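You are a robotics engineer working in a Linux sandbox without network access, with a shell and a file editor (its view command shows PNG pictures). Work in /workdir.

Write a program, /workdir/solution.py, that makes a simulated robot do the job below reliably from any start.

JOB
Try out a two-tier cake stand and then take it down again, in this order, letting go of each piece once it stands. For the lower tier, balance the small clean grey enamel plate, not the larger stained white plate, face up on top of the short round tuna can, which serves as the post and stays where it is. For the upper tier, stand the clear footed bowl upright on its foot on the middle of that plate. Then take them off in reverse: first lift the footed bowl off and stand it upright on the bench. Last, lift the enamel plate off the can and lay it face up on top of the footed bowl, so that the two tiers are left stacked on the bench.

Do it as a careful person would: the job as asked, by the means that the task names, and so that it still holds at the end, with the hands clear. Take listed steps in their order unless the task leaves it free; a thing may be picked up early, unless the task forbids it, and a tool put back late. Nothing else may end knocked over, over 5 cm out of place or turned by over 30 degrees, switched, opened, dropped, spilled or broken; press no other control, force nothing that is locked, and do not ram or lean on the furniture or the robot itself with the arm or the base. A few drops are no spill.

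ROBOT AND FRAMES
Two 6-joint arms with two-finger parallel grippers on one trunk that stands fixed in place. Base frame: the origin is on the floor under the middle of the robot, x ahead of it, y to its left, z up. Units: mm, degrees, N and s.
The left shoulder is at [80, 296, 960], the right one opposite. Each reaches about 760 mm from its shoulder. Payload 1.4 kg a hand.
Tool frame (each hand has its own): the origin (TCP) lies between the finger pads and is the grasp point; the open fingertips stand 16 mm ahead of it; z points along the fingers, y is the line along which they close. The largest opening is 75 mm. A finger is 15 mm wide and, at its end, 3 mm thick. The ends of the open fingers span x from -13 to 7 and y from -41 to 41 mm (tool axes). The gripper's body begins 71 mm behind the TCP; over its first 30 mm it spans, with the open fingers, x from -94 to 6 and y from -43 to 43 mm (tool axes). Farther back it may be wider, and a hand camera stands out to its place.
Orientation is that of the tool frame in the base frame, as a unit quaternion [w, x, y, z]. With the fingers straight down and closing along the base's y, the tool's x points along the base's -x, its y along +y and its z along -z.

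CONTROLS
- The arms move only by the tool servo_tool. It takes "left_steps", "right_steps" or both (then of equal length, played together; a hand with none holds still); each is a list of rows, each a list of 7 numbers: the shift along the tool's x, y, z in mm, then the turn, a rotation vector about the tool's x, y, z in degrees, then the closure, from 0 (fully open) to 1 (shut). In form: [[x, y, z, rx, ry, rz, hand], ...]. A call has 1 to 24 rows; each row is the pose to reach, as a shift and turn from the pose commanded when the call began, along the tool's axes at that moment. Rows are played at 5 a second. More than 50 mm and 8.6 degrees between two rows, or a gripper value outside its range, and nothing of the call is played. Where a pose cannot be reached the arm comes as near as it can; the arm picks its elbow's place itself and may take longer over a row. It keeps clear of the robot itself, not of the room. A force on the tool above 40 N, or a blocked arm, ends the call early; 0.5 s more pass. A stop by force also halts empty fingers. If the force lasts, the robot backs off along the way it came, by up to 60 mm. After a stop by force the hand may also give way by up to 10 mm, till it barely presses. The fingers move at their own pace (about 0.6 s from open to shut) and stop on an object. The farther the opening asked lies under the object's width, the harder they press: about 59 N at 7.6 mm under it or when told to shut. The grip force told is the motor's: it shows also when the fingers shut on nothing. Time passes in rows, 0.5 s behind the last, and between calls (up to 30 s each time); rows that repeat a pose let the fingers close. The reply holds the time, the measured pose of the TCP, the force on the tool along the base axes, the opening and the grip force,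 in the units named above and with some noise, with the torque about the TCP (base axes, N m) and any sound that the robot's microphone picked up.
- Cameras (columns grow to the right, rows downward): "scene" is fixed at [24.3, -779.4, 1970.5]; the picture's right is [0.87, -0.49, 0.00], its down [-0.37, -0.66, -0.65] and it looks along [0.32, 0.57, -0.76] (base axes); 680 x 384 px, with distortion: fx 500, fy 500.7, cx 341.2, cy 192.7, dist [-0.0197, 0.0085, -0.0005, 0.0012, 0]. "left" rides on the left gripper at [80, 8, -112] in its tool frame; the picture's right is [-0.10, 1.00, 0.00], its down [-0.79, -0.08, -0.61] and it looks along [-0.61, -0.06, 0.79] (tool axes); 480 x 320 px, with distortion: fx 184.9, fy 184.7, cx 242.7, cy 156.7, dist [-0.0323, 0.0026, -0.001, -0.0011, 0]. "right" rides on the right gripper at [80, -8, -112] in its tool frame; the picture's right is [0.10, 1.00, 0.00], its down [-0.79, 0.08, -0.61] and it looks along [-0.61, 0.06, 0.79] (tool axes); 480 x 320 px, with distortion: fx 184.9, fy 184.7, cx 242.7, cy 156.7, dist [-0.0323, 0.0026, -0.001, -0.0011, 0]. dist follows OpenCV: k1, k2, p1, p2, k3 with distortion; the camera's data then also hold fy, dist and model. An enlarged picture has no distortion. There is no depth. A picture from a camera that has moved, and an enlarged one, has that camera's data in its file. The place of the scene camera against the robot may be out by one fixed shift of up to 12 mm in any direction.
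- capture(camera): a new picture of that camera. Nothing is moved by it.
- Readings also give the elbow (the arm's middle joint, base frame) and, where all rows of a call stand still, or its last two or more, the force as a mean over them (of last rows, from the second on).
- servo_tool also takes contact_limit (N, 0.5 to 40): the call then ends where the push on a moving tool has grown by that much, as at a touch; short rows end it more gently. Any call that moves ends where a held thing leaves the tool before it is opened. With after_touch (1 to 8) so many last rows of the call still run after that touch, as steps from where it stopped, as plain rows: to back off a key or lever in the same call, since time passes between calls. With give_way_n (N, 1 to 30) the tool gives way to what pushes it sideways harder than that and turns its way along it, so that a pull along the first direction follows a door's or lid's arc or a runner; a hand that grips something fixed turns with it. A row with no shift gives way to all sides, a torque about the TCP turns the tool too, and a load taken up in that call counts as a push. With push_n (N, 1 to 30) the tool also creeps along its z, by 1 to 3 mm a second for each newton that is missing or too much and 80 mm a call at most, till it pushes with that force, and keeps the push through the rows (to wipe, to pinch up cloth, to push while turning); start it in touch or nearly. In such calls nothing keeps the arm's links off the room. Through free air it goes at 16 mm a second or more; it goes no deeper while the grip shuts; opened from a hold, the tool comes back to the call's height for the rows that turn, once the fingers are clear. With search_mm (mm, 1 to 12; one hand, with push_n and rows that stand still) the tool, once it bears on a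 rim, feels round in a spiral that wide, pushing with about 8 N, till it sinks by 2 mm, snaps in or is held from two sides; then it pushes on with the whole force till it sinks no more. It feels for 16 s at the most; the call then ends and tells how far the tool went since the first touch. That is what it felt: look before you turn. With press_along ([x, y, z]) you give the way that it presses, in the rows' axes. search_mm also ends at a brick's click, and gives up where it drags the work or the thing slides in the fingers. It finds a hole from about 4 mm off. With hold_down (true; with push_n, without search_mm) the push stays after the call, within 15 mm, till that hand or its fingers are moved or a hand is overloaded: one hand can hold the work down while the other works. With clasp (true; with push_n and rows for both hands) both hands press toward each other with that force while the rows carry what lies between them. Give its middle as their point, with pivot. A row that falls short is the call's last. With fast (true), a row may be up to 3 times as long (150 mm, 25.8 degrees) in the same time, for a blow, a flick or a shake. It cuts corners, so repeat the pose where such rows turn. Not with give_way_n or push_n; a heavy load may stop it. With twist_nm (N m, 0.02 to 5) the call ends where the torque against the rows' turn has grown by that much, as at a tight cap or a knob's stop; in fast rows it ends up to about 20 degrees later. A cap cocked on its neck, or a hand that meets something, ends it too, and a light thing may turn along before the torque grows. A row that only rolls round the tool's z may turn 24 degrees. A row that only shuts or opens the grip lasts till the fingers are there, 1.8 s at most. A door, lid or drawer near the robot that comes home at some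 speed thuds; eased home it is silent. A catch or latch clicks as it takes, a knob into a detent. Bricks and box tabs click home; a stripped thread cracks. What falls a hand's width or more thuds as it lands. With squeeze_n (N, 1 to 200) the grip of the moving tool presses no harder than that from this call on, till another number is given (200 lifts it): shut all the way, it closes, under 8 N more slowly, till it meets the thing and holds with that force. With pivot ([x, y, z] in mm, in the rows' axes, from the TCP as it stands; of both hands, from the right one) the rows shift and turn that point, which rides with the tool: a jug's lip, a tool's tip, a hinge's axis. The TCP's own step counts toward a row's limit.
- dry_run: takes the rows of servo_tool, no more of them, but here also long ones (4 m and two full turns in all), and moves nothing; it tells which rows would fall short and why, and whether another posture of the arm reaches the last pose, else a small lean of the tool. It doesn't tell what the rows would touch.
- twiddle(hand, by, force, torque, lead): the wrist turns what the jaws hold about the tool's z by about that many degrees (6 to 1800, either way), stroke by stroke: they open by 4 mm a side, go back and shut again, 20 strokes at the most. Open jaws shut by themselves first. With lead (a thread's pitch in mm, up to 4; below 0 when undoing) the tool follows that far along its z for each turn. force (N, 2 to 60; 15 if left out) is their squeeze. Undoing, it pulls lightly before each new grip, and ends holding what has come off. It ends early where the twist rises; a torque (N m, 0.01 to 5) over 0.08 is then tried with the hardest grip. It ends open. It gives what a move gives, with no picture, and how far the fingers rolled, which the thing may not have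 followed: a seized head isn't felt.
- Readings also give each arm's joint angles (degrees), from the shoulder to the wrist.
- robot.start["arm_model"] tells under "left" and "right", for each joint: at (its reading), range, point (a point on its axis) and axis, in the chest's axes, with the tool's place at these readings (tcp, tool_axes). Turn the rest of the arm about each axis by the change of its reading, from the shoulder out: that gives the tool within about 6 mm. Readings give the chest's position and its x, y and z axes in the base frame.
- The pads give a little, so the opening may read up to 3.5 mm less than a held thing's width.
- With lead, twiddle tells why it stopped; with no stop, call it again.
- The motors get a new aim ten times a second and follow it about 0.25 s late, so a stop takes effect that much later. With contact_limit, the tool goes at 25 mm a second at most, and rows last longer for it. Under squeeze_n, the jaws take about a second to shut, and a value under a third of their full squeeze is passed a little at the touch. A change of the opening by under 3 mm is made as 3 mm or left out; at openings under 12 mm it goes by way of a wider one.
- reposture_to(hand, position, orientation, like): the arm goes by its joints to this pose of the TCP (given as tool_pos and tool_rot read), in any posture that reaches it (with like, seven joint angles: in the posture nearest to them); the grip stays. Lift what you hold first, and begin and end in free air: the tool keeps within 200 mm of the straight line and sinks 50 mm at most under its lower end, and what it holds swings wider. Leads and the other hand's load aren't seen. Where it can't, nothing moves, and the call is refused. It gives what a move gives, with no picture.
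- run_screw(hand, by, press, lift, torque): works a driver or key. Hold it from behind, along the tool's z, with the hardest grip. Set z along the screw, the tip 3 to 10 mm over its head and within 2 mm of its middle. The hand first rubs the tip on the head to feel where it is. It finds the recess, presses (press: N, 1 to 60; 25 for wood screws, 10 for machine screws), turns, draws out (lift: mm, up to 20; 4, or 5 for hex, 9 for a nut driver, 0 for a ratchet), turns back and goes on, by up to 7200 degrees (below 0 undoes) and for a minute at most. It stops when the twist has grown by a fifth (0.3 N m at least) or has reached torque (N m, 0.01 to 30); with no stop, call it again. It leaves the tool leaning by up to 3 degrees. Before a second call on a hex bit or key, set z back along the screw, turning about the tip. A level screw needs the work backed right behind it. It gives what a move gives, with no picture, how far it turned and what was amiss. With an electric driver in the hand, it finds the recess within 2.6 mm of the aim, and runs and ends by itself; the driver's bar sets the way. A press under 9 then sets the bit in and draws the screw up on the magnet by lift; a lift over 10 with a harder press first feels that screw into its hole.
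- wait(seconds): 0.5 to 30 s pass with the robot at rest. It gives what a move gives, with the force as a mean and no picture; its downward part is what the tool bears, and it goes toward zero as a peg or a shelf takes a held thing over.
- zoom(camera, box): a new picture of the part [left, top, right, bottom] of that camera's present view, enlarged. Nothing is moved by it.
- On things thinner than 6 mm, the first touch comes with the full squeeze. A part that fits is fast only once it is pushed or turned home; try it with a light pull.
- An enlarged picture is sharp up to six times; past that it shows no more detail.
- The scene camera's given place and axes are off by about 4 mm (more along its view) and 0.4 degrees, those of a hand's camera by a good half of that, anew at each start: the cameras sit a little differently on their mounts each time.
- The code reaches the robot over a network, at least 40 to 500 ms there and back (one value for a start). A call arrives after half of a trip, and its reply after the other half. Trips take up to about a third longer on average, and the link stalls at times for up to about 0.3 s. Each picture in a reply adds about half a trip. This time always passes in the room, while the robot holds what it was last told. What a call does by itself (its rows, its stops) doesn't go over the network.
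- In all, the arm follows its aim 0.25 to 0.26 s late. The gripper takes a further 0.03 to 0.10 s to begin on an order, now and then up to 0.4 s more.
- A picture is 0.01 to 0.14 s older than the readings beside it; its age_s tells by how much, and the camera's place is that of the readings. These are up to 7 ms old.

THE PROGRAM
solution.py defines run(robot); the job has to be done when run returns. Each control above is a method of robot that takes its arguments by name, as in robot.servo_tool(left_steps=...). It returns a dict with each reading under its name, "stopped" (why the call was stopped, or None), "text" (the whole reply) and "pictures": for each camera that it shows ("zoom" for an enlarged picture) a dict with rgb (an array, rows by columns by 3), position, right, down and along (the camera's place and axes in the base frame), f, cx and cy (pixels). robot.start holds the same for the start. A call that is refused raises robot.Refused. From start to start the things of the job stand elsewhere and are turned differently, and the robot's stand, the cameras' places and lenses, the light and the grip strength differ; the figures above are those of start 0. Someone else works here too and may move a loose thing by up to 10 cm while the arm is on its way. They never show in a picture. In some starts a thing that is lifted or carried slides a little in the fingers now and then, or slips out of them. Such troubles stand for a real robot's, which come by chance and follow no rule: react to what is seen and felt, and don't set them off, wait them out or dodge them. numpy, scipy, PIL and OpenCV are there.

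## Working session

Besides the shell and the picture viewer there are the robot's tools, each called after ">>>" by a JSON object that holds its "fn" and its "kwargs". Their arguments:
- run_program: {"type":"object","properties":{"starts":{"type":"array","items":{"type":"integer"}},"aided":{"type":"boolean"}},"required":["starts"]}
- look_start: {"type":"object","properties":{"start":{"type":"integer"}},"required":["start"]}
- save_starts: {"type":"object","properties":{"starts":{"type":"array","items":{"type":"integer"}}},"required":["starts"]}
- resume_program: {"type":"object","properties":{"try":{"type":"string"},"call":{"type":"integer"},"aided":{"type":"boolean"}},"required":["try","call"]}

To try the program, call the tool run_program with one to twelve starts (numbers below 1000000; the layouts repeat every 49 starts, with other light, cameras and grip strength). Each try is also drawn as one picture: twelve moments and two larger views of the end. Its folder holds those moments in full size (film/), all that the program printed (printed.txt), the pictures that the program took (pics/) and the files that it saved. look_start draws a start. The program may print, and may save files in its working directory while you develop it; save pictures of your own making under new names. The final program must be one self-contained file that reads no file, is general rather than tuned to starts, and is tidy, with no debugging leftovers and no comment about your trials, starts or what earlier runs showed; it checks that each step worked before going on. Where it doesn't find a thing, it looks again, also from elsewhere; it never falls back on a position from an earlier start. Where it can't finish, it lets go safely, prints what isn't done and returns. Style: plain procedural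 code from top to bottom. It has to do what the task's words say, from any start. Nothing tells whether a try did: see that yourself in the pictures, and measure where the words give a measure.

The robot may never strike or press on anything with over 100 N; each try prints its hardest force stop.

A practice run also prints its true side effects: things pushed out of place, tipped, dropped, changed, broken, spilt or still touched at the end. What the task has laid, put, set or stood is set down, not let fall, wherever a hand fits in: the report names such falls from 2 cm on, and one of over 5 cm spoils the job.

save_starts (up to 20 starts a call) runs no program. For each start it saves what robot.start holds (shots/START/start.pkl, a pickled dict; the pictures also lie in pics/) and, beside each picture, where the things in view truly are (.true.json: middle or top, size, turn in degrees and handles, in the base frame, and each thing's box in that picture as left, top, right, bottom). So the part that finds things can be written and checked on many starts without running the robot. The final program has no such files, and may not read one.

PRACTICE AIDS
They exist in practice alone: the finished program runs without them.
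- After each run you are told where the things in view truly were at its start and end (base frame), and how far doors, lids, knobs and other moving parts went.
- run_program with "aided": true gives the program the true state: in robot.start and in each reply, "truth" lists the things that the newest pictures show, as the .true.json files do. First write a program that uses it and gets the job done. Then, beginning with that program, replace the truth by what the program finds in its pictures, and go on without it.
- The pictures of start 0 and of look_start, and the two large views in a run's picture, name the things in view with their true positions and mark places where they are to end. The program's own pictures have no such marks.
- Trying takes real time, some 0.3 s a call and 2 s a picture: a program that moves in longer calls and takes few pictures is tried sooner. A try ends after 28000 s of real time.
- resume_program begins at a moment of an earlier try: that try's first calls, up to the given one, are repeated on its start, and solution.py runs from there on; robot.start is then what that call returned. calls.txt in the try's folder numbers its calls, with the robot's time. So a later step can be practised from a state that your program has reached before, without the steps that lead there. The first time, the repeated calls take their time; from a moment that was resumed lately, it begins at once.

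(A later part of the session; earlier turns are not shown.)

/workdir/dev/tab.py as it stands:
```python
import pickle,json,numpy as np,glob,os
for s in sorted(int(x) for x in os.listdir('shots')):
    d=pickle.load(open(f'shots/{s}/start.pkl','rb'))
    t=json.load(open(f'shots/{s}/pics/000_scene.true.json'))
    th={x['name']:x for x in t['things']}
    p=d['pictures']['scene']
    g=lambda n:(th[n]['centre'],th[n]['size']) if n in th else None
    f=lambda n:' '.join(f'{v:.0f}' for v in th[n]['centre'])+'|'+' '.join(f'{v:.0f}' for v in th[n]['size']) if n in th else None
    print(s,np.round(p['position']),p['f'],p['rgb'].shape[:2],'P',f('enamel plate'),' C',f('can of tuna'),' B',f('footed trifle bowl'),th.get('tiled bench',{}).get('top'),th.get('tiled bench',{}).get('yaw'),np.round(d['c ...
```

View /workdir/start0/pics/000_scene.png

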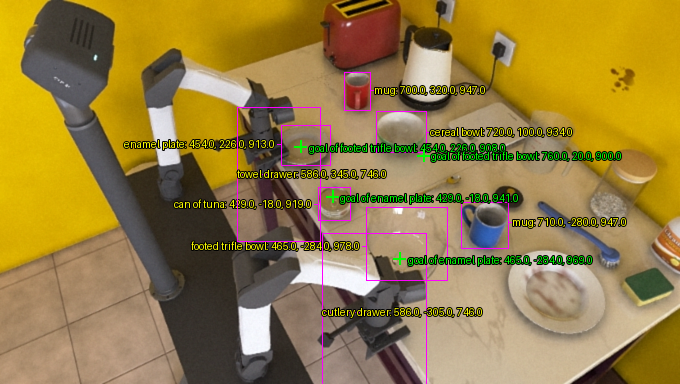

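```bash
cd /workdir && cat dev/e2.py && cat dev/lib0.py && cat dev/pics.py dev/mont.py && python dev/tab.py && ls runs/024_start1 runs/023_start0
```

```text
import pickle
class S: pass
LOG=[]
def note(r,tag):
    S.r.update({k:v for k,v in r.items() if k.startswith(('left_','right_'))})
    LOG.append(dict(tag=tag,r={k:v for k,v in r.items() if k not in('pictures','text','arm_model')},cmd={h:(c[0].copy(),c[1].copy()) for h,c in S.cmd.items()},pics=r.get('pictures',{})))
    return r
def pose(h):
    w=S.r[h+'_tool_rot'];return np.array(S.r[h+'_tool_pos']),Rotation.from_quat([*w[1:],w[0]]).as_matrix()
def play(paths,g=0.0):
    n=len(next(iter(paths.values())))
    for i in range(0,n,24):
        kw={}
        for h,ps in paths.items():
            p0,R0=S.cmd[h]
            kw[h+'_steps']=[[*map(float,R0.T@(p-p0)),*map(float,np.degrees(R0.T@turn_between(R0,R))),g] for p,R in ps[i:i+24]]
            S.cmd[h]=ps[i:i+24][-1]
        r=note(S.robot.servo_tool(**kw),'move')
        if r['stopped']:print('STOP',r['stopped'])
def jpath(h,goals,n):
    q=joints_for(h,*S.cmd[h]);out=[]
    for (p,R),k in zip(goals,n):
        q1=joints_for(h,np.array(p,float),R);_,P,RR=arm_points(h,q+(q1-q)*np.linspace(0,1,k+1)[1:,None]);out+=list(zip(P,RR));q=q1
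    return out+out[-1:]
def pitched(az,phi):
    p=np.radians(phi);return axes(heading(az)*np.sin(p)-UP*np.cos(p),heading(az+90))
def lookpose(h,cam,az,phi):
    R=pitched(az,phi);return np.array(cam)-R@[80,8*SIDE[h],-112],R
def zoomat(h,pic,P,size):
    c=np.array(P)-pic['position'];z=c@pic['along'];u=pic['cx']+pic['f']*(c@pic['right'])/z;v=pic['cy']+pic['f']*(c@pic['down'])/z
    hh=np.clip(pic['f']*size/2/z,27,150);hw=1.5*hh;u=np.clip(u,hw,480-hw);v=np.clip(v,hh,320-hh)
    return note(S.robot.zoom(camera=h,box=[int(u-hw),int(v-hh),int(u+hw),int(v+hh)]),'zoom '+h)
def run(robot):
    S.robot=robot;S.r={};S.cmd={};note({k:v for k,v in robot.start.items() if k!='pictures'},'start')
    S.cmd={h:pose(h) for h in SIDE}
    T={t['name']:t for t in robot.start['truth']}
    play({h:jpath(h,[(S.cmd[h][0]*[1,1,0]+[-55,0,max(985,S.cmd[h][0][2])],S.cmd[h][1]),lookpose(h,[150,SIDE[h]*230,1185],-SIDE[h]*5,40)],[6,16]) for h in SIDE})
    for h in SIDE:
        r=note(robot.capture(camera=h),'cap '+h);pic=r['pictures'][h]
        T.update({t['name']:t for t in r['truth']})
        for box in([0,0,240,160],[240,0,480,160]): note(robot.zoom(camera=h,box=box),'tile '+h)
        for n,size in (('enamel plate',200),('can of tuna',150)) if h=='left' else (('can of tuna',150),('footed trifle bowl',280)):
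            if n in T: zoomat(h,pic,T[n]['centre'],size)
    if FRICTION:
        h='left'
        play({h:jpath(h,[([450,150,1050],axes(heading(-30)*0.93-UP*0.37,UP))],[24])})
        q=joints_for(h,*S.cmd[h])
        for s in [1]*8+[-1]*16+[1]*10:
            q=q+s*np.radians([.25,.25,-.25,.5,.5,.5])
            _,p,R=arm_points(h,q);play({h:[(p,R)]})
        play({h:jpath(h,[lookpose(h,[150,SIDE[h]*230,1185],-SIDE[h]*5,40)],[24])})
    pickle.dump(LOG,open('log.pkl','wb'))
import numpy as np, pickle
from scipy.spatial.transform import Rotation as Rot
def rv(v): return Rot.from_rotvec(np.asarray(v,float)).as_matrix()
def rotvec(R): return Rot.from_matrix(R).as_rotvec()
def quat(q): return Rot.from_quat([q[1],q[2],q[3],q[0]]).as_matrix()
J=[0,1,3,4,5,6]
def arm(start,h):
    m=start['arm_model'][h]; c=np.array(start['chest position'])
    ax=np.array(m['axis'])[J]; ax/=np.linalg.norm(ax,axis=1)[:,None]
    K=np.array([[[0,-a[2],a[1]],[a[2],0,-a[0]],[-a[1],a[0],0]] for a in ax])
    u,_,vt=np.linalg.svd(np.array(m['tool_axes']).T)
    return dict(q0=np.array(m['at'])[J],lim=np.array(m['range'])[J],pt=np.array(m['point'])[J]+c,ax=ax,K=K,K2=K@K,tcp=np.array(m['tcp'])+c,R=u@vt)
def fk(A,q):
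    R=np.eye(3);t=np.zeros(3);P=[];X=[]
    d=np.radians(q-A['q0'])
    for i in range(6):
        P.append(R@A['pt'][i]+t);X.append(R@A['ax'][i])
        R=R@(np.eye(3)+np.sin(d[i])*A['K'][i]+(1-np.cos(d[i]))*A['K2'][i])
        t=P[-1]-R@A['pt'][i]
    return R@A['tcp']+t,R@A['R'],np.array(P),np.array(X)
def ik(A,p,R,q,n=60):
    q=np.array(q,float)
    for _ in range(n):
        p1,R1,P,X=fk(A,q)
        e=np.r_[p-p1,200*rotvec(R@R1.T)]
        if np.abs(e).max()<0.05: break
        Jm=np.vstack([np.cross(X,p1-P).T,200*X.T])
        dq=np.linalg.solve(Jm.T@Jm+25*np.eye(6),Jm.T@e)
        dq*=min(1,0.4/np.abs(dq).max())
        q=np.clip(q+np.degrees(dq),A['lim'][:,0],A['lim'][:,1])
    return q,np.linalg.norm(e)
def frame(z,y):
    z=np.array(z,float);z/=np.linalg.norm(z);y=np.array(y,float);y=y-z*(y@z);y/=np.linalg.norm(y)
    return np.c_[np.cross(y,z),y,z]
def pitched(az,phi):
    a,p=np.radians([az,phi])
    return frame([np.cos(a)*np.sin(p),np.sin(a)*np.sin(p),-np.cos(p)],[-np.sin(a),np.cos(a),0])
class S: pass
LOG=[]
def upd(r,tag=''):
    for k,v in r.items():
        if k.startswith(('left_','right_')) or k in('time','truth'): S.r[k]=v
    LOG.append((tag,{k:v for k,v in r.items() if k!='pictures'},{c:{a:b for a,b in p.items() if a!='rgb'} for c,p in r.get('pictures',{}).items()}))
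    return r
def init(robot):
    S.robot=robot;S.r={};upd(robot.start)
    if 'arm_model' in robot.start: S.A={h:arm(robot.start,h) for h in('left','right')}
    else: S.A={h:arm(pickle.load(open('/workdir/shots/0/start.pkl','rb')),h) for h in('left','right')}
    S.g={h:1-S.r[h+'_width']/75 if S.r[h+'_grip_force']<5 else 1 for h in S.A}
    S.T={t['name']:t for t in robot.start.get('truth',[])}
    np.set_printoptions(precision=1,suppress=True,linewidth=200)
def pose(h): return np.array(S.r[h+'_tool_pos']),quat(S.r[h+'_tool_rot'])
def joints(h): return np.array(S.r[h+'_joint angles'])[J]
def play(h,poses,ref=None,g=None,**kw):
    p0,R0=ref or pose(h)
    if g is not None: S.g[h]=g
    rows=[[*map(float,R0.T@(p-p0)),*map(float,np.degrees(rotvec(R0.T@R))),float(np.clip(S.g[h],0,1))] for p,R in poses]
    r=upd(S.robot.servo_tool(**{h+'_steps':rows},**kw),h)
    if r['stopped']: print('STOP',r['stopped'])
    return r
def line(h,p,R=None,step=30,ang=6,hold=1,**kw):
    p0,R0=pose(h);p=np.array(p,float)
    if R is None:R=R0
    w=rotvec(R0.T@R);n=int(np.clip(max(np.linalg.norm(p-p0)/step,np.degrees(np.linalg.norm(w))/ang)+1,1,24-hold))
    return play(h,[(p0+(p-p0)*min(1,i/n),R0@rv(w*min(1,i/n))) for i in range(1,n+1+hold)],**kw)
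def solve(h,p,R):
    A=S.A[h];q0=joints(h)
    c=[ik(A,p,R,q) for q in(q0,[0,20,120,0,90,90],[0,20,120,0,90,-90],[0,20,120,0,90,0])]
    q,e=min(c,key=lambda x:(round(x[1]),np.abs(x[0]-q0).sum()))
    if e>1: print('IK fail',e,p)
    return q
def jmove(h,q,**kw):
    A=S.A[h];q0=joints(h)
    for n in range(1,80):
        ps=[fk(A,q0+(q-q0)*i/n)[:2] for i in range(n+1)]
        if all(np.linalg.norm(a[0]-b[0])<45 and np.degrees(np.linalg.norm(rotvec(a[1].T@b[1])))<8 for a,b in zip(ps,ps[1:])):break
    for i in range(0,n,23):
        seg=ps[i+1:i+24]
        r=play(h,seg+seg[-1:],ref=ps[i],**kw)
    return r
def goto(h,p,R,**kw): return jmove(h,solve(h,np.array(p,float),R),**kw)
def show(h,tag=''):
    p,R=pose(h);print(tag,h,'t',S.r['time'],'p',p,'F',S.r[h+'_force'],'M',S.r[h+'_moment'],'w',S.r[h+'_width'],'g',S.r[h+'_grip_force'],'q',joints(h))
def proj(pic,P):
    c=np.asarray(P,float)-pic['position'];z=c@pic['along']
    return np.stack([pic['cx']+pic['f']*(c@pic['right'])/z,pic['cy']+pic['f']*(c@pic['down'])/z],-1),z
def campose(h):
    p,R=pose(h);s=1 if h=='left' else -1
    return dict(position=p+R@[80,8*s,-112],right=R@[-.1*s,.995,0],down=R@[-.79,-.08*s,-.61],along=R@[-.61,-.06*s,.79],f=184.9,cx=242.7,cy=156.7)
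def zoomat(cam,P,size):
    pic=S.robot.start['pictures']['scene'] if cam=='scene' else campose(cam)
    if cam=='scene' and 'scene' not in S.robot.start['pictures']: pic=S.scene
    W,H=(680,384) if cam=='scene' else (480,320)
    (u,v),z=proj(pic,P);hh=min(pic['f']*size/2/z,H/2-1);hw=min(hh*W/H,W/2-1)
    u=np.clip(u,hw,W-hw);v=np.clip(v,hh,H-hh)
    return upd(S.robot.zoom(camera=cam,box=[int(u-hw),int(v-hh),int(u+hw),int(v+hh)]),'zoom '+cam)
def lookpose(h,cam,az,phi):
    R=pitched(az,phi);return np.array(cam)-R@[80,8 if h=='left' else -8,-112],R
def truth(n):
    for t in S.r.get('truth',[]):
        if t['name']==n:S.T[n]=t
    return S.T[n]
def dump(): pickle.dump(LOG,open('log.pkl','wb'))
PL,CAN,BW='enamel plate','can of tuna','footed trifle bowl'
SG={'left':1,'right':-1}
def rise(h):
    p,R=pose(h);line(h,[p[0]-50,p[1],max(p[2],980)]);goto(h,[270,SG[h]*400,1180],pitched(SG[h]*25,50))
def home(h): goto(h,[270,SG[h]*400,1180],pitched(SG[h]*25,50))
Z=np.array([0,0,1.])
def hd(az): a=np.radians(az);return np.array([np.cos(a),np.sin(a),0])
def plate_grip(base,az,sg,r=80,tilt=22):
    d=hd(az);t=np.radians(tilt)
    return np.array(base,float)-r*d+Z*(25-(83-r)*0.4),frame(d*np.cos(t)-Z*np.sin(t),Z*sg)
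def bowl_grip(base,az,side,phi,depth=12):
    t=hd(az);u=hd(az+90*side);a=np.radians(8);w=Z*np.cos(a)+u*np.sin(a);m=u*np.cos(a)-Z*np.sin(a);p=np.radians(phi)
    return np.array(base,float)+u*87.3+Z*157-w*depth,frame(-w*np.cos(p)+t*np.sin(p),m*side)
def exact(h,p,R,n=3,**kw):
    line(h,p,R,**kw)
    for _ in range(n):
        if np.linalg.norm(pose(h)[0]-p)<1.5:break
        line(h,p,R,hold=0)
def grip(h,g,n=1,**kw): return play(h,[pose(h)]*n,g=g,**kw)
def cap(h): return upd(S.robot.capture(camera=h),'cap '+h)
def base(n):
    t=truth(n);return np.array([*t['centre'][:2],t['foot_top_z'][0]])
def tr(n): t=truth(n);print('   truth',n,t['centre'],'tilt',t['tilt'],t['foot_top_z'],'yaw',t['yaw'])
def st(t,h='left',cam='right'):
    zoomat(cam,np.array([469,-284,1050]),170);a=truth(PL);b=truth(BW)
    print(t,pose(h)[0],S.r[h+'_width'],'P',np.array(a['centre'])-[*b['centre'][:2],0],a['tilt'],a['foot_top_z'],'B',b['centre'],b['tilt'])
    return np.array(a['centre']),np.array(b['centre'])
def st3(t,cam='right'):
    zoomat(cam,np.array([469,-284,1050]),200);a=truth(PL);b=truth(BW)
    o=np.array(a['centre'])-[*b['centre'][:2],0]
    print(t,'z',pose('left')[0][2],'w',S.r['left_width'],'P',o,'tilt',a['tilt'],'relyaw',a['yaw']-b['yaw'],'B',b['centre'][:2],b['tilt'])
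    return np.array(a['centre']),np.array(b['centre'])
def press(h,B,az,slope=35,r=71,cam='left'):
    d=hd(az);R=pitched(az,90-slope)
    tip=R@[7,0,16];c=np.r_[B[:2],1057]-d*r
    goto(h,c+Z*60-tip,R,g=1);exact(h,c+Z*25-tip,R);st3('over',cam)
    for k in range(8):
        line(h,np.r_[(c-tip)[:2],pose(h)[0][2]-6],R);st3('dn %.1f'%(pose(h)[0]+tip)[2],cam)
    exact(h,c+Z*40-tip,R);st3('up',cam)
import cv2,glob,sys
sys.path.insert(0,'dev')
from mont import mont
d=sorted(glob.glob(f'runs/{sys.argv[1]}*'))[0]; cols=int(sys.argv[2])
fs=[f for f in sorted(glob.glob(d+'/pics/*.png')) if not f.split('/')[-1].startswith('000')]
if len(sys.argv)>3:
    fs=fs[int(sys.argv[3]):] if sys.argv[3][0]=='-' else [f for f in fs if int(f.split('/')[-1][:3]) in map(int,sys.argv[3:])]
ims=[]
for f in fs:
    im=cv2.imread(f);im=cv2.resize(im,(400,400*im.shape[0]//im.shape[1]),interpolation=cv2.INTER_AREA)
    if im.shape[0]>250: im=im[::-1,::-1].copy()
    cv2.putText(im,f.split('/')[-1][:-4],(3,14),0,0.5,(255,0,0),1);ims.append(im)
cv2.imwrite('view/z.png',mont(ims,cols))
import pickle,sys,numpy as np,cv2
def mont(ims,cols):
    h=max(i.shape[0] for i in ims); w=max(i.shape[1] for i in ims)
    rows=(len(ims)+cols-1)//cols
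    out=np.zeros((rows*h,cols*w,3),np.uint8)
    for k,i in enumerate(ims):
        out[k//cols*h:k//cols*h+i.shape[0],k%cols*w:k%cols*w+i.shape[1]]=i
    return out
if __name__=='__main__':
    ims=[]
    for s in sys.argv[2:]:
        d=pickle.load(open(f'shots/{s}/start.pkl','rb'))
        im=d['pictures']['scene']['rgb'][:,:,::-1].copy()
        cv2.putText(im,s,(5,20),0,0.7,(255,0,0),2)
        ims.append(im)
    cv2.imwrite(sys.argv[1],mont(ims,3))
0 [  24. -779. 1970.] 500.0 (384, 680) P 454 226 913|166 166 26  C 429 -18 919|85 85 38  B 465 -284 978|179 175 157 [760.0, 20.0, 900.0] -90.0 [  0.  -0. 960.]
1 [  43.   10. 1498.] 306.3 (384, 680) P 522 282 913|166 166 26  C 567 -61 919|85 85 38  B 510 -250 978|179 175 157 [760.0, 20.0, 900.0] -90.0 [  0.   0. 960.]
2 [ 406. -165. 1972.] 367.9 (384, 680) P 538 322 913|166 166 26  C 496 156 919|85 85 38  B 557 -203 978|179 175 157 [810.0, 170.0, 900.0] -90.0 [  0.   0. 960.]
3 [ 385.  -73. 1974.] 458.7 (384, 680) P 458 186 913|166 166 26  C 424 -14 919|85 85 38  B 515 -265 978|179 175 157 [760.0, 20.0, 900.0] -90.0 [  0.  -0. 960.]
4 [ 146.  -48. 1926.] 504.9 (384, 680) P 470 200 913|166 166 26  C 437 -22 919|85 85 38  B 523 -327 978|179 175 157 [760.0, 20.0, 900.0] -90.0 [ -0.   0. 960.]
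5 [  46.  752. 1930.] 471.9 (384, 680) P 496 265 913|166 166 26  C 430 7 919|85 85 38  B 538 -255 978|179 175 157 [760.0, 20.0, 900.0] -90.0 [ -0.   0. 960.]
6 [ 163.  119. 2274.] 504.9 (384, 680) P 449 204 913|166 166 26  C 485 -83 919|85 85 38  B 462 -285 978|179 175 157 [760.0, 20.0, 900.0] -90.0 [ -0.   0. 960.]
7 [ 200. -743. 1642.] 504.9 (384, 680) P 456 175 913|166 166 26  C 550 -53 919|85 85 38  B 499 -318 978|179 175 157 [760.0, -30.0, 900.0] -90.0 [ -0.  -0. 960.]
8 [ 199.   33. 1949.] 504.9 (384, 680) P 516 331 913|166 166 26  C 507 146 919|85 85 38  B 543 -203 978|179 175 157 [810.0, 170.0, 900.0] -90.0 [  0.   0. 960.]
9 [ 175. -334. 1932.] 504.9 (384, 680) P 382 226 913|166 166 26  C 514 66 919|85 85 38  B 445 -142 978|179 175 157 [710.0, 70.0, 900.0] -90.0 [  0.  -0. 960.]
10 [ 107.  602. 1675.] 387.4 (384, 680) P 541 277 913|166 166 26  C 526 97 919|85 85 38  B 505 -117 978|179 175 157 [810.0, 170.0, 900.0] -90.0 [ -0.  -0. 960.]
11 [ 138. -193. 1936.] 502.3 (384, 680) P 509 195 913|166 166 26  C 409 -66 919|85 85 38  B 473 -327 978|179 175 157 [760.0, 20.0, 900.0] -90.0 [ -0.   0. 960.]
12 [ 299. -143. 1962.] 436.7 (384, 680) P 501 186 913|166 166 26  C 578 12 919|85 85 38  B 473 -245 978|179 175 157 [760.0, 20.0, 900.0] -90.0 [ -0.  -0. 960.]
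13 [ 445.  -18. 2007.] 471.7 (384, 680) P 460 109 913|166 166 26  C 480 -129 919|85 85 38  B 482 -329 978|179 175 157 [760.0, -30.0, 900.0] -90.0 [ -0.   0. 960.]
14 [ 261. -146. 1962.] 407.6 (384, 680) P 483 247 913|166 166 26  C 452 37 919|85 85 38  B 476 -272 978|179 175 157 [760.0, 20.0, 900.0] -90.0 [  0.   0. 960.]
15 [ 474.  289. 1973.] 364.6 (384, 680) P 499 298 913|166 166 26  C 417 -5 919|85 85 38  B 472 -241 978|179 175 157 [760.0, 120.0, 900.0] -90.0 [ -0.  -0. 960.]
16 [ 511.  252. 1954.] 436.5 (384, 680) P 459 243 913|166 166 26  C 515 -41 919|85 85 38  B 460 -224 978|179 175 157 [760.0, 20.0, 900.0] -90.0 [ -0.  -0. 960.]
17 [ 503.    8. 1995.] 418.0 (384, 680) P 427 177 913|166 166 26  C 449 -23 919|85 85 38  B 455 -247 978|179 175 157 [710.0, 70.0, 900.0] -90.0 [ -0.  -0. 960.]
18 [ 592.   98. 1999.] 394.3 (384, 680) P 458 203 913|166 166 26  C 450 -1 919|85 85 38  B 468 -321 978|179 175 157 [760.0, 20.0, 900.0] -90.0 [  0.   0. 960.]
19 [  143. -1390.  2163.] 504.9 (384, 680) P 484 90 913|166 166 26  C 465 -171 919|85 85 38  B 470 -410 978|179 175 157 [760.0, -80.0, 900.0] -90.0 [  0.   0. 960.]
20 [ 373. -273. 1969.] 429.5 (384, 680) P 457 87 913|166 166 26  C 537 -102 919|85 85 38  B 403 -292 978|179 175 157 [710.0, -30.0, 900.0] -90.0 [ -0.   0. 960.]
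21 [ 694. -162. 1986.] 438.0 (384, 680) P 451 178 913|166 166 26  C 509 -7 919|85 85 38  B 496 -351 978|179 175 157 [760.0, 20.0, 900.0] -90.0 [  0.  -0. 960.]
22 [ 522.  133. 2009.] 420.9 (384, 680) P 473 271 913|166 166 26  C 511 6 919|85 85 38  B 476 -259 978|179 175 157 [760.0, 20.0, 900.0] -90.0 [ -0.   0. 960.]
23 [ 428.  148. 2010.] 372.2 (384, 680) P 552 297 913|166 166 26  C 555 107 919|85 85 38  B 526 -165 978|179 175 157 [810.0, 170.0, 900.0] -90.0 [ -0.   0. 960.]
24 [ 132. -682. 1593.] 349.7 (384, 680) P 475 280 913|166 166 26  C 446 11 919|85 85 38  B 465 -207 978|179 175 157 [760.0, 20.0, 900.0] -90.0 [ -0.   0. 960.]
25 [ 695. -304. 1973.] 383.2 (384, 680) P 483 166 913|166 166 26  C 536 -78 919|85 85 38  B 500 -320 978|179 175 157 [760.0, -30.0, 900.0] -90.0 [ -0.   0. 960.]
26 [ -38. -658. 1595.] 464.4 (384, 680) P 511 112 913|166 166 26  C 624 -240 919|85 85 38  B 560 -400 978|179 175 157 [810.0, -130.0, 900.0] -90.0 [  0.  -0. 960.]
27 [ 758. -156. 1953.] 424.6 (384, 680) P 439 213 913|166 166 26  C 526 2 919|85 85 38  B 519 -234 978|179 175 157 [760.0, 20.0, 900.0] -90.0 [  0.  -0. 960.]
28 [ 167. -702. 1593.] 352.4 (384, 680) P 513 242 913|166 166 26  C 544 35 919|85 85 38  B 466 -215 978|179 175 157 [760.0, 70.0, 900.0] -90.0 [ -0.  -0. 960.]
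29 [ 164. -720. 2089.] 482.2 (384, 680) P 479 257 913|166 166 26  C 518 0 919|85 85 38  B 501 -226 978|179 175 157 [760.0, 20.0, 900.0] -90.0 [  0.   0. 960.]
30 [ 476. -208. 2017.] 389.3 (384, 680) P 451 256 913|166 166 26  C 486 -62 919|85 85 38  B 432 -239 978|179 175 157 [710.0, 20.0, 900.0] -90.0 [ -0.   0. 960.]
31 [ 561.  168. 1962.] 420.8 (384, 680) P 469 188 913|166 166 26  C 511 -32 919|85 85 38  B 486 -279 978|179 175 157 [760.0, 20.0, 900.0] -90.0 [ -0.   0. 960.]
32 [ -73. -447. 1722.] 398.1 (384, 680) P 467 187 913|166 166 26  C 421 -116 919|85 85 38  B 443 -340 978|179 175 157 [710.0, 20.0, 900.0] -90.0 [  0.  -0. 960.]
33 [ 274.  565. 1701.] 414.9 (384, 680) P 458 190 913|166 166 26  C 539 4 919|85 85 38  B 487 -339 978|179 175 157 [760.0, 20.0, 900.0] -90.0 [  0.   0. 960.]
34 [  12. -525. 1749.] 504.9 (384, 680) P 493 70 913|166 166 26  C 509 -85 919|85 85 38  B 498 -355 978|179 175 157 [760.0, -30.0, 900.0] -90.0 [ -0.  -0. 960.]
35 [ 540.    6. 2088.] 402.9 (384, 680) P 532 366 913|166 166 26  C 625 114 919|85 85 38  B 517 -158 978|179 175 157 [810.0, 170.0, 900.0] -90.0 [ -0.  -0. 960.]
36 [ 307.  364. 1935.] 393.7 (384, 680) P 519 311 913|166 166 26  C 479 101 919|85 85 38  B 549 -110 978|179 175 157 None None [  0.   0. 960.]
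37 [ 179.   44. 1924.] 454.8 (384, 680) P 477 137 913|166 166 26  C 435 -80 919|85 85 38  B 486 -275 978|179 175 157 [760.0, 20.0, 900.0] -90.0 [ -0.  -0. 960.]
38 [ 254.  458. 1788.] 329.2 (384, 680) P 441 167 913|166 166 26  C 533 -103 919|85 85 38  B 493 -292 978|179 175 157 [760.0, 20.0, 900.0] -90.0 [  0.  -0. 960.]
39 [ -63. -634. 2075.] 504.9 (384, 680) P 479 211 913|166 166 26  C 446 -69 919|85 85 38  B 459 -292 978|179 175 157 [760.0, 20.0, 900.0] -90.0 [  0.   0. 960.]
40 [ 486. -261. 1951.] 389.3 (384, 680) P 465 167 913|166 166 26  C 545 -84 919|85 85 38  B 435 -262 978|179 175 157 [760.0, 20.0, 900.0] -90.0 [ -0.   0. 960.]
41 [ 154. -702. 1580.] 347.4 (384, 680) P 533 288 913|166 166 26  C 470 -46 919|85 85 38  B 471 -239 978|179 175 157 [760.0, 20.0, 900.0] -90.0 [ -0.  -0. 960.]
42 [ 210.   21. 1947.] 504.9 (384, 680) P 486 283 913|166 166 26  C 483 70 919|85 85 38  B 517 -116 978|179 175 157 [760.0, 70.0, 900.0] -90.0 [  0.  -0. 960.]
43 [ 465. -286. 1990.] 370.1 (384, 680) P 517 196 913|166 166 26  C 465 5 919|85 85 38  B 480 -321 978|179 175 157 [760.0, 20.0, 900.0] -90.0 [  0.  -0. 960.]
44 [ 108.  359. 1799.] 437.7 (384, 680) P 423 188 913|166 166 26  C 481 0 919|85 85 38  B 446 -200 978|179 175 157 [710.0, 70.0, 900.0] -90.0 [ -0.   0. 960.]
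45 [ 498. -755. 2112.] 504.9 (384, 680) P 468 190 913|166 166 26  C 493 -14 919|85 85 38  B 503 -220 978|179 175 157 [760.0, 20.0, 900.0] -90.0 [  0.   0. 960.]
46 [ 450.  138. 1999.] 396.4 (384, 680) P 511 247 913|166 166 26  C 572 74 919|85 85 38  B 524 -251 978|179 175 157 [760.0, 20.0, 900.0] -90.0 [ -0.   0. 960.]
47 [ 231. -575. 1678.] 355.4 (384, 680) P 463 290 913|166 166 26  C 572 111 919|85 85 38  B 494 -169 978|179 175 157 [760.0, 120.0, 900.0] -90.0 [  0.  -0. 960.]
48 [ 362. -286. 1942.] 473.3 (384, 680) P 478 139 913|166 166 26  C 546 -66 919|85 85 38  B 480 -266 978|179 175 157 [760.0, 20.0, 900.0] -90.0 [  0.   0. 960.]
49 [ 321. -800. 1520.] 498.4 (384, 680) P 454 226 913|166 166 26  C 429 -18 919|85 85 38  B 465 -284 978|179 175 157 [760.0, 20.0, 900.0] -90.0 [ -0.   0. 960.]
50 [ 142. -705. 2091.] 469.2 (384, 680) P 522 282 913|166 166 26  C 567 -61 919|85 85 38  B 510 -250 978|179 175 157 [760.0, 20.0, 900.0] -90.0 [  0.  -0. 960.]
51 [ 470.  316. 1961.] 361.4 (384, 680) P 538 322 913|166 166 26  C 496 156 919|85 85 38  B 557 -203 978|179 175 157 [810.0, 170.0, 900.0] -90.0 [ -0.   0. 960.]
52 [ 668.  -94. 1953.] 424.8 (384, 680) P 457 186 913|166 166 26  C 424 -14 919|85 85 38  B 515 -265 978|179 175 157 [760.0, 20.0, 900.0] -90.0 [ -0.   0. 960.]
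53 [ 702. -129. 1953.] 431.8 (384, 680) P 470 200 913|166 166 26  C 437 -22 919|85 85 38  B 523 -327 978|179 175 157 [760.0, 20.0, 900.0] -90.0 [  0.  -0. 960.]
54 [ 258.  632. 1623.] 328.9 (384, 680) P 496 265 913|166 166 26  C 430 7 919|85 85 38  B 538 -255 978|179 175 157 [760.0, 20.0, 900.0] -90.0 [  0.   0. 960.]
55 [ 552. -205. 1960.] 357.5 (384, 680) P 449 204 913|166 166 26  C 485 -83 919|85 85 38  B 462 -285 978|179 175 157 [760.0, 20.0, 900.0] -90.0 [ -0.  -0. 960.]
56 [  70. -429. 1826.] 372.2 (384, 680) P 456 175 913|166 166 26  C 550 -53 919|85 85 38  B 499 -318 978|179 175 157 [760.0, -30.0, 900.0] -90.0 [ -0.   0. 960.]
57 [ 715.  187. 1983.] 371.9 (384, 680) P 516 331 913|166 166 26  C 507 146 919|85 85 38  B 543 -203 978|179 175 157 [810.0, 170.0, 900.0] -90.0 [ -0.  -0. 960.]
58 [ 190. -508. 2256.] 504.9 (384, 680) P 382 226 913|166 166 26  C 514 66 919|85 85 38  B 445 -142 978|179 175 157 [710.0, 70.0, 900.0] -90.0 [ -0.  -0. 960.]
59 [-756.  929. 1646.] 504.9 (384, 680) P 541 277 913|166 166 26  C 526 97 919|85 85 38  B 505 -117 978|179 175 157 [810.0, 170.0, 900.0] -90.0 [ -0.  -0. 960.]
runs/023_start0:
calls.txt
film
film.png
log.pkl
pics
printed.txt
solution.py

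runs/024_start1:
calls.txt
film
film.png
log.pkl
pics
printed.txt
solution.py
```

```bash
cd /workdir && for r in 021 022 023; do echo "=== $r"; awk '/^def run/{f=1} f' runs/${r}_start0/solution.py | head -40; cat runs/${r}_start0/printed.txt | cut -c1-150 | head -48; done
```

```text
=== 021
def run(robot):
    init(robot)
    h='left';az=-55
    P,B=st3('start')
    for k,dyaw in enumerate([5,5,5,5,5]):
        p,R=pose(h)
        exact(h,p+Z*15,R,n=1);P,B=st3('up')
        p,R=pose(h);Q=rv(Z*np.radians(dyaw));az+=dyaw
        goal=np.r_[B[:2],1066]
        exact(h,goal+Q@(p-P),Q@R);P,B=st3('over')
        p,R=pose(h);p=p+np.r_[(B-P)[:2],1056-P[2]]
        exact(h,p,R,n=2);P,B=st3('down')
        grip(h,0.85,3);st3('   OPEN')
        grip(h,1,3)
    dump()
start z 1070.9 w 3.9 P [   6.   -2. 1055.] tilt 3 relyaw -104.0 B [469.0, -284.0] 0
up z 1081.1 w 3.9 P [   6.   -2. 1063.] tilt 2 relyaw -104.0 B [469.0, -284.0] 0
over z 1084.7 w 4.0 P [   3.    0. 1068.] tilt 2 relyaw -98.0 B [469.0, -284.0] 0
down z 1072.1 w 4.0 P [   1.    1. 1055.] tilt 2 relyaw -98.0 B [469.0, -284.0] 0
   OPEN z 1078.4 w 11.2 P [  -4.    5. 1031.] tilt 23 relyaw -102.0 B [470.0, -286.0] 0
up z 1086.6 w 4.1 P [   2.   -3. 1066.] tilt 2 relyaw -102.0 B [471.0, -287.0] 0
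over z 1086.4 w 4.1 P [   1.   -2. 1066.] tilt 2 relyaw -97.0 B [471.0, -287.0] 0
down z 1074.4 w 4.1 P [   1.    0. 1053.] tilt 2 relyaw -96.0 B [471.0, -287.0] 0
   OPEN z 1082.3 w 11.1 P [  -6.    5. 1031.] tilt 24 relyaw -99.0 B [471.0, -287.0] 0
up z 1086.3 w 3.6 P [   0.   -1. 1065.] tilt 3 relyaw -99.0 B [473.0, -288.0] 0
over z 1081.8 w 3.6 P [   0.   -1. 1058.] tilt 3 relyaw -94.0 B [473.0, -288.0] 0
down z 1077.9 w 3.6 P [   0.   -1. 1054.] tilt 3 relyaw -94.0 B [473.0, -288.0] 0
   OPEN z 1082.0 w 11.6 P [  -4.    2. 1036.] tilt 17 relyaw -94.0 B [472.0, -288.0] 0
up z 1094.8 w 3.6 P [  -8.   -4. 1070.] tilt 2 relyaw -85.0 B [479.0, -289.0] 0
over z 1085.6 w 3.6 P [   3.   -1. 1060.] tilt 2 relyaw -80.0 B [479.0, -289.0] 0
down z 1086.8 w 3.6 P [   0.    1. 1062.] tilt 2 relyaw -80.0 B [479.0, -289.0] 0
   OPEN z 1086.9 w 11.6 P [  -5.    5. 1031.] tilt 21 relyaw -81.0 B [479.0, -289.0] 0
up z 1109.1 w 3.5 P [   1.   -1. 1064.] tilt 14 relyaw -82.0 B [477.0, -287.0] 0
over z 1104.1 w 3.5 P [   0.   -1. 1057.] tilt 15 relyaw -77.0 B [478.0, -287.0] 0
down z 1103.5 w 3.5 P [  -1.    0. 1057.] tilt 15 relyaw -77.0 B [478.0, -287.0] 0
   OPEN z 1110.5 w 11.5 P [  -6.    4. 1029.] tilt 17 relyaw -77.0 B [477.0, -287.0] 0
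=== 022
def run(robot):
    init(robot)
    h='left'
    P,B=st3('start')
    p,R=pose(h);az=np.degrees(np.arctan2(R[1,2],R[0,2]));print('az',az)
    line(h,p-R[:,2]*45,step=10);P,B=st3('out')
    line(h,pose(h)[0]+Z*25)
    press(h,B,az,45)
    dump()
start z 1081.8 w 11.6 P [  -4.    2. 1036.] tilt 17 relyaw -94.0 B [472.0, -288.0] 0
az -39.84681422987178
out z 1108.1 w 11.6 P [  -5.    2. 1036.] tilt 22 relyaw -94.0 B [472.0, -288.0] 0
IK fail 54.645760154531295 [ 412.4 -234.3 1110.4]
over z 1088.0 w 0.0 P [  -5.    2. 1036.] tilt 22 relyaw -94.0 B [472.0, -288.0] 0
dn z 1088.2 w 0.0 P [  -5.    2. 1036.] tilt 22 relyaw -94.0 B [472.0, -288.0] 0
dn z 1087.6 w 0.0 P [  -5.    2. 1036.] tilt 22 relyaw -94.0 B [472.0, -288.0] 0
dn z 1088.3 w 0.0 P [  -5.    2. 1036.] tilt 22 relyaw -94.0 B [472.0, -288.0] 0
dn z 1088.0 w 0.0 P [  -5.    2. 1036.] tilt 22 relyaw -94.0 B [472.0, -288.0] 0
dn z 1088.2 w 0.0 P [  -5.    2. 1036.] tilt 22 relyaw -94.0 B [472.0, -288.0] 0
dn z 1077.7 w 0.0 P [  -5.    2. 1036.] tilt 22 relyaw -94.0 B [472.0, -288.0] 0
dn z 1077.9 w 0.0 P [  -5.    2. 1036.] tilt 22 relyaw -94.0 B [472.0, -288.0] 0
up z 1078.1 w 0.0 P [  -5.    2. 1036.] tilt 22 relyaw -94.0 B [472.0, -288.0] 0
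=== 023
def run(robot):
    init(robot)
    B=np.array([472,-288,900.])
    h='left'
    goto(h,*lookpose(h,[440,0,1150],-80,30))
    st3('see','left')
    goto('right',[300,-300,1190],pitched(-10,55),g=1)
    press('right',B,-30)
    dump()
IK fail 78.773894277539 [ 453.9 -124.8 1093. ]
see z 1050.0 w 11.6 P [  -5.    2. 1036.] tilt 22 relyaw -94.0 B [472.0, -288.0] 0
over z 1050.1 w 11.6 P [  -5.    2. 1036.] tilt 22 relyaw -94.0 B [472.0, -288.0] 0
dn 1075.3 z 1050.1 w 11.6 P [  -4.    2. 1036.] tilt 21 relyaw -94.0 B [472.0, -288.0] 0
dn 1071.7 z 1050.1 w 11.6 P [  -4.    2. 1036.] tilt 19 relyaw -94.0 B [472.0, -288.0] 0
dn 1066.4 z 1050.2 w 11.6 P [  -4.    1. 1036.] tilt 15 relyaw -94.0 B [472.0, -288.0] 0
dn 1058.8 z 1050.2 w 11.6 P [  -3.    1. 1036.] tilt 10 relyaw -94.0 B [472.0, -288.0] 0
dn 1053.8 z 1050.3 w 11.6 P [  -3.    0. 1036.] tilt 7 relyaw -94.0 B [472.0, -288.0] 0
dn 1048.6 z 1050.3 w 11.6 P [  -2.   -1. 1035.] tilt 5 relyaw -94.0 B [472.0, -288.0] 0
dn 1047.8 z 1050.3 w 11.6 P [  -2.   -1. 1035.] tilt 5 relyaw -94.0 B [472.0, -288.0] 0
dn 1047.3 z 1050.4 w 11.6 P [  -2.   -1. 1035.] tilt 5 relyaw -94.0 B [472.0, -288.0] 0
up z 1050.5 w 11.6 P [  -2.   -1. 1035.] tilt 5 relyaw -94.0 B [472.0, -288.0] 0
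```

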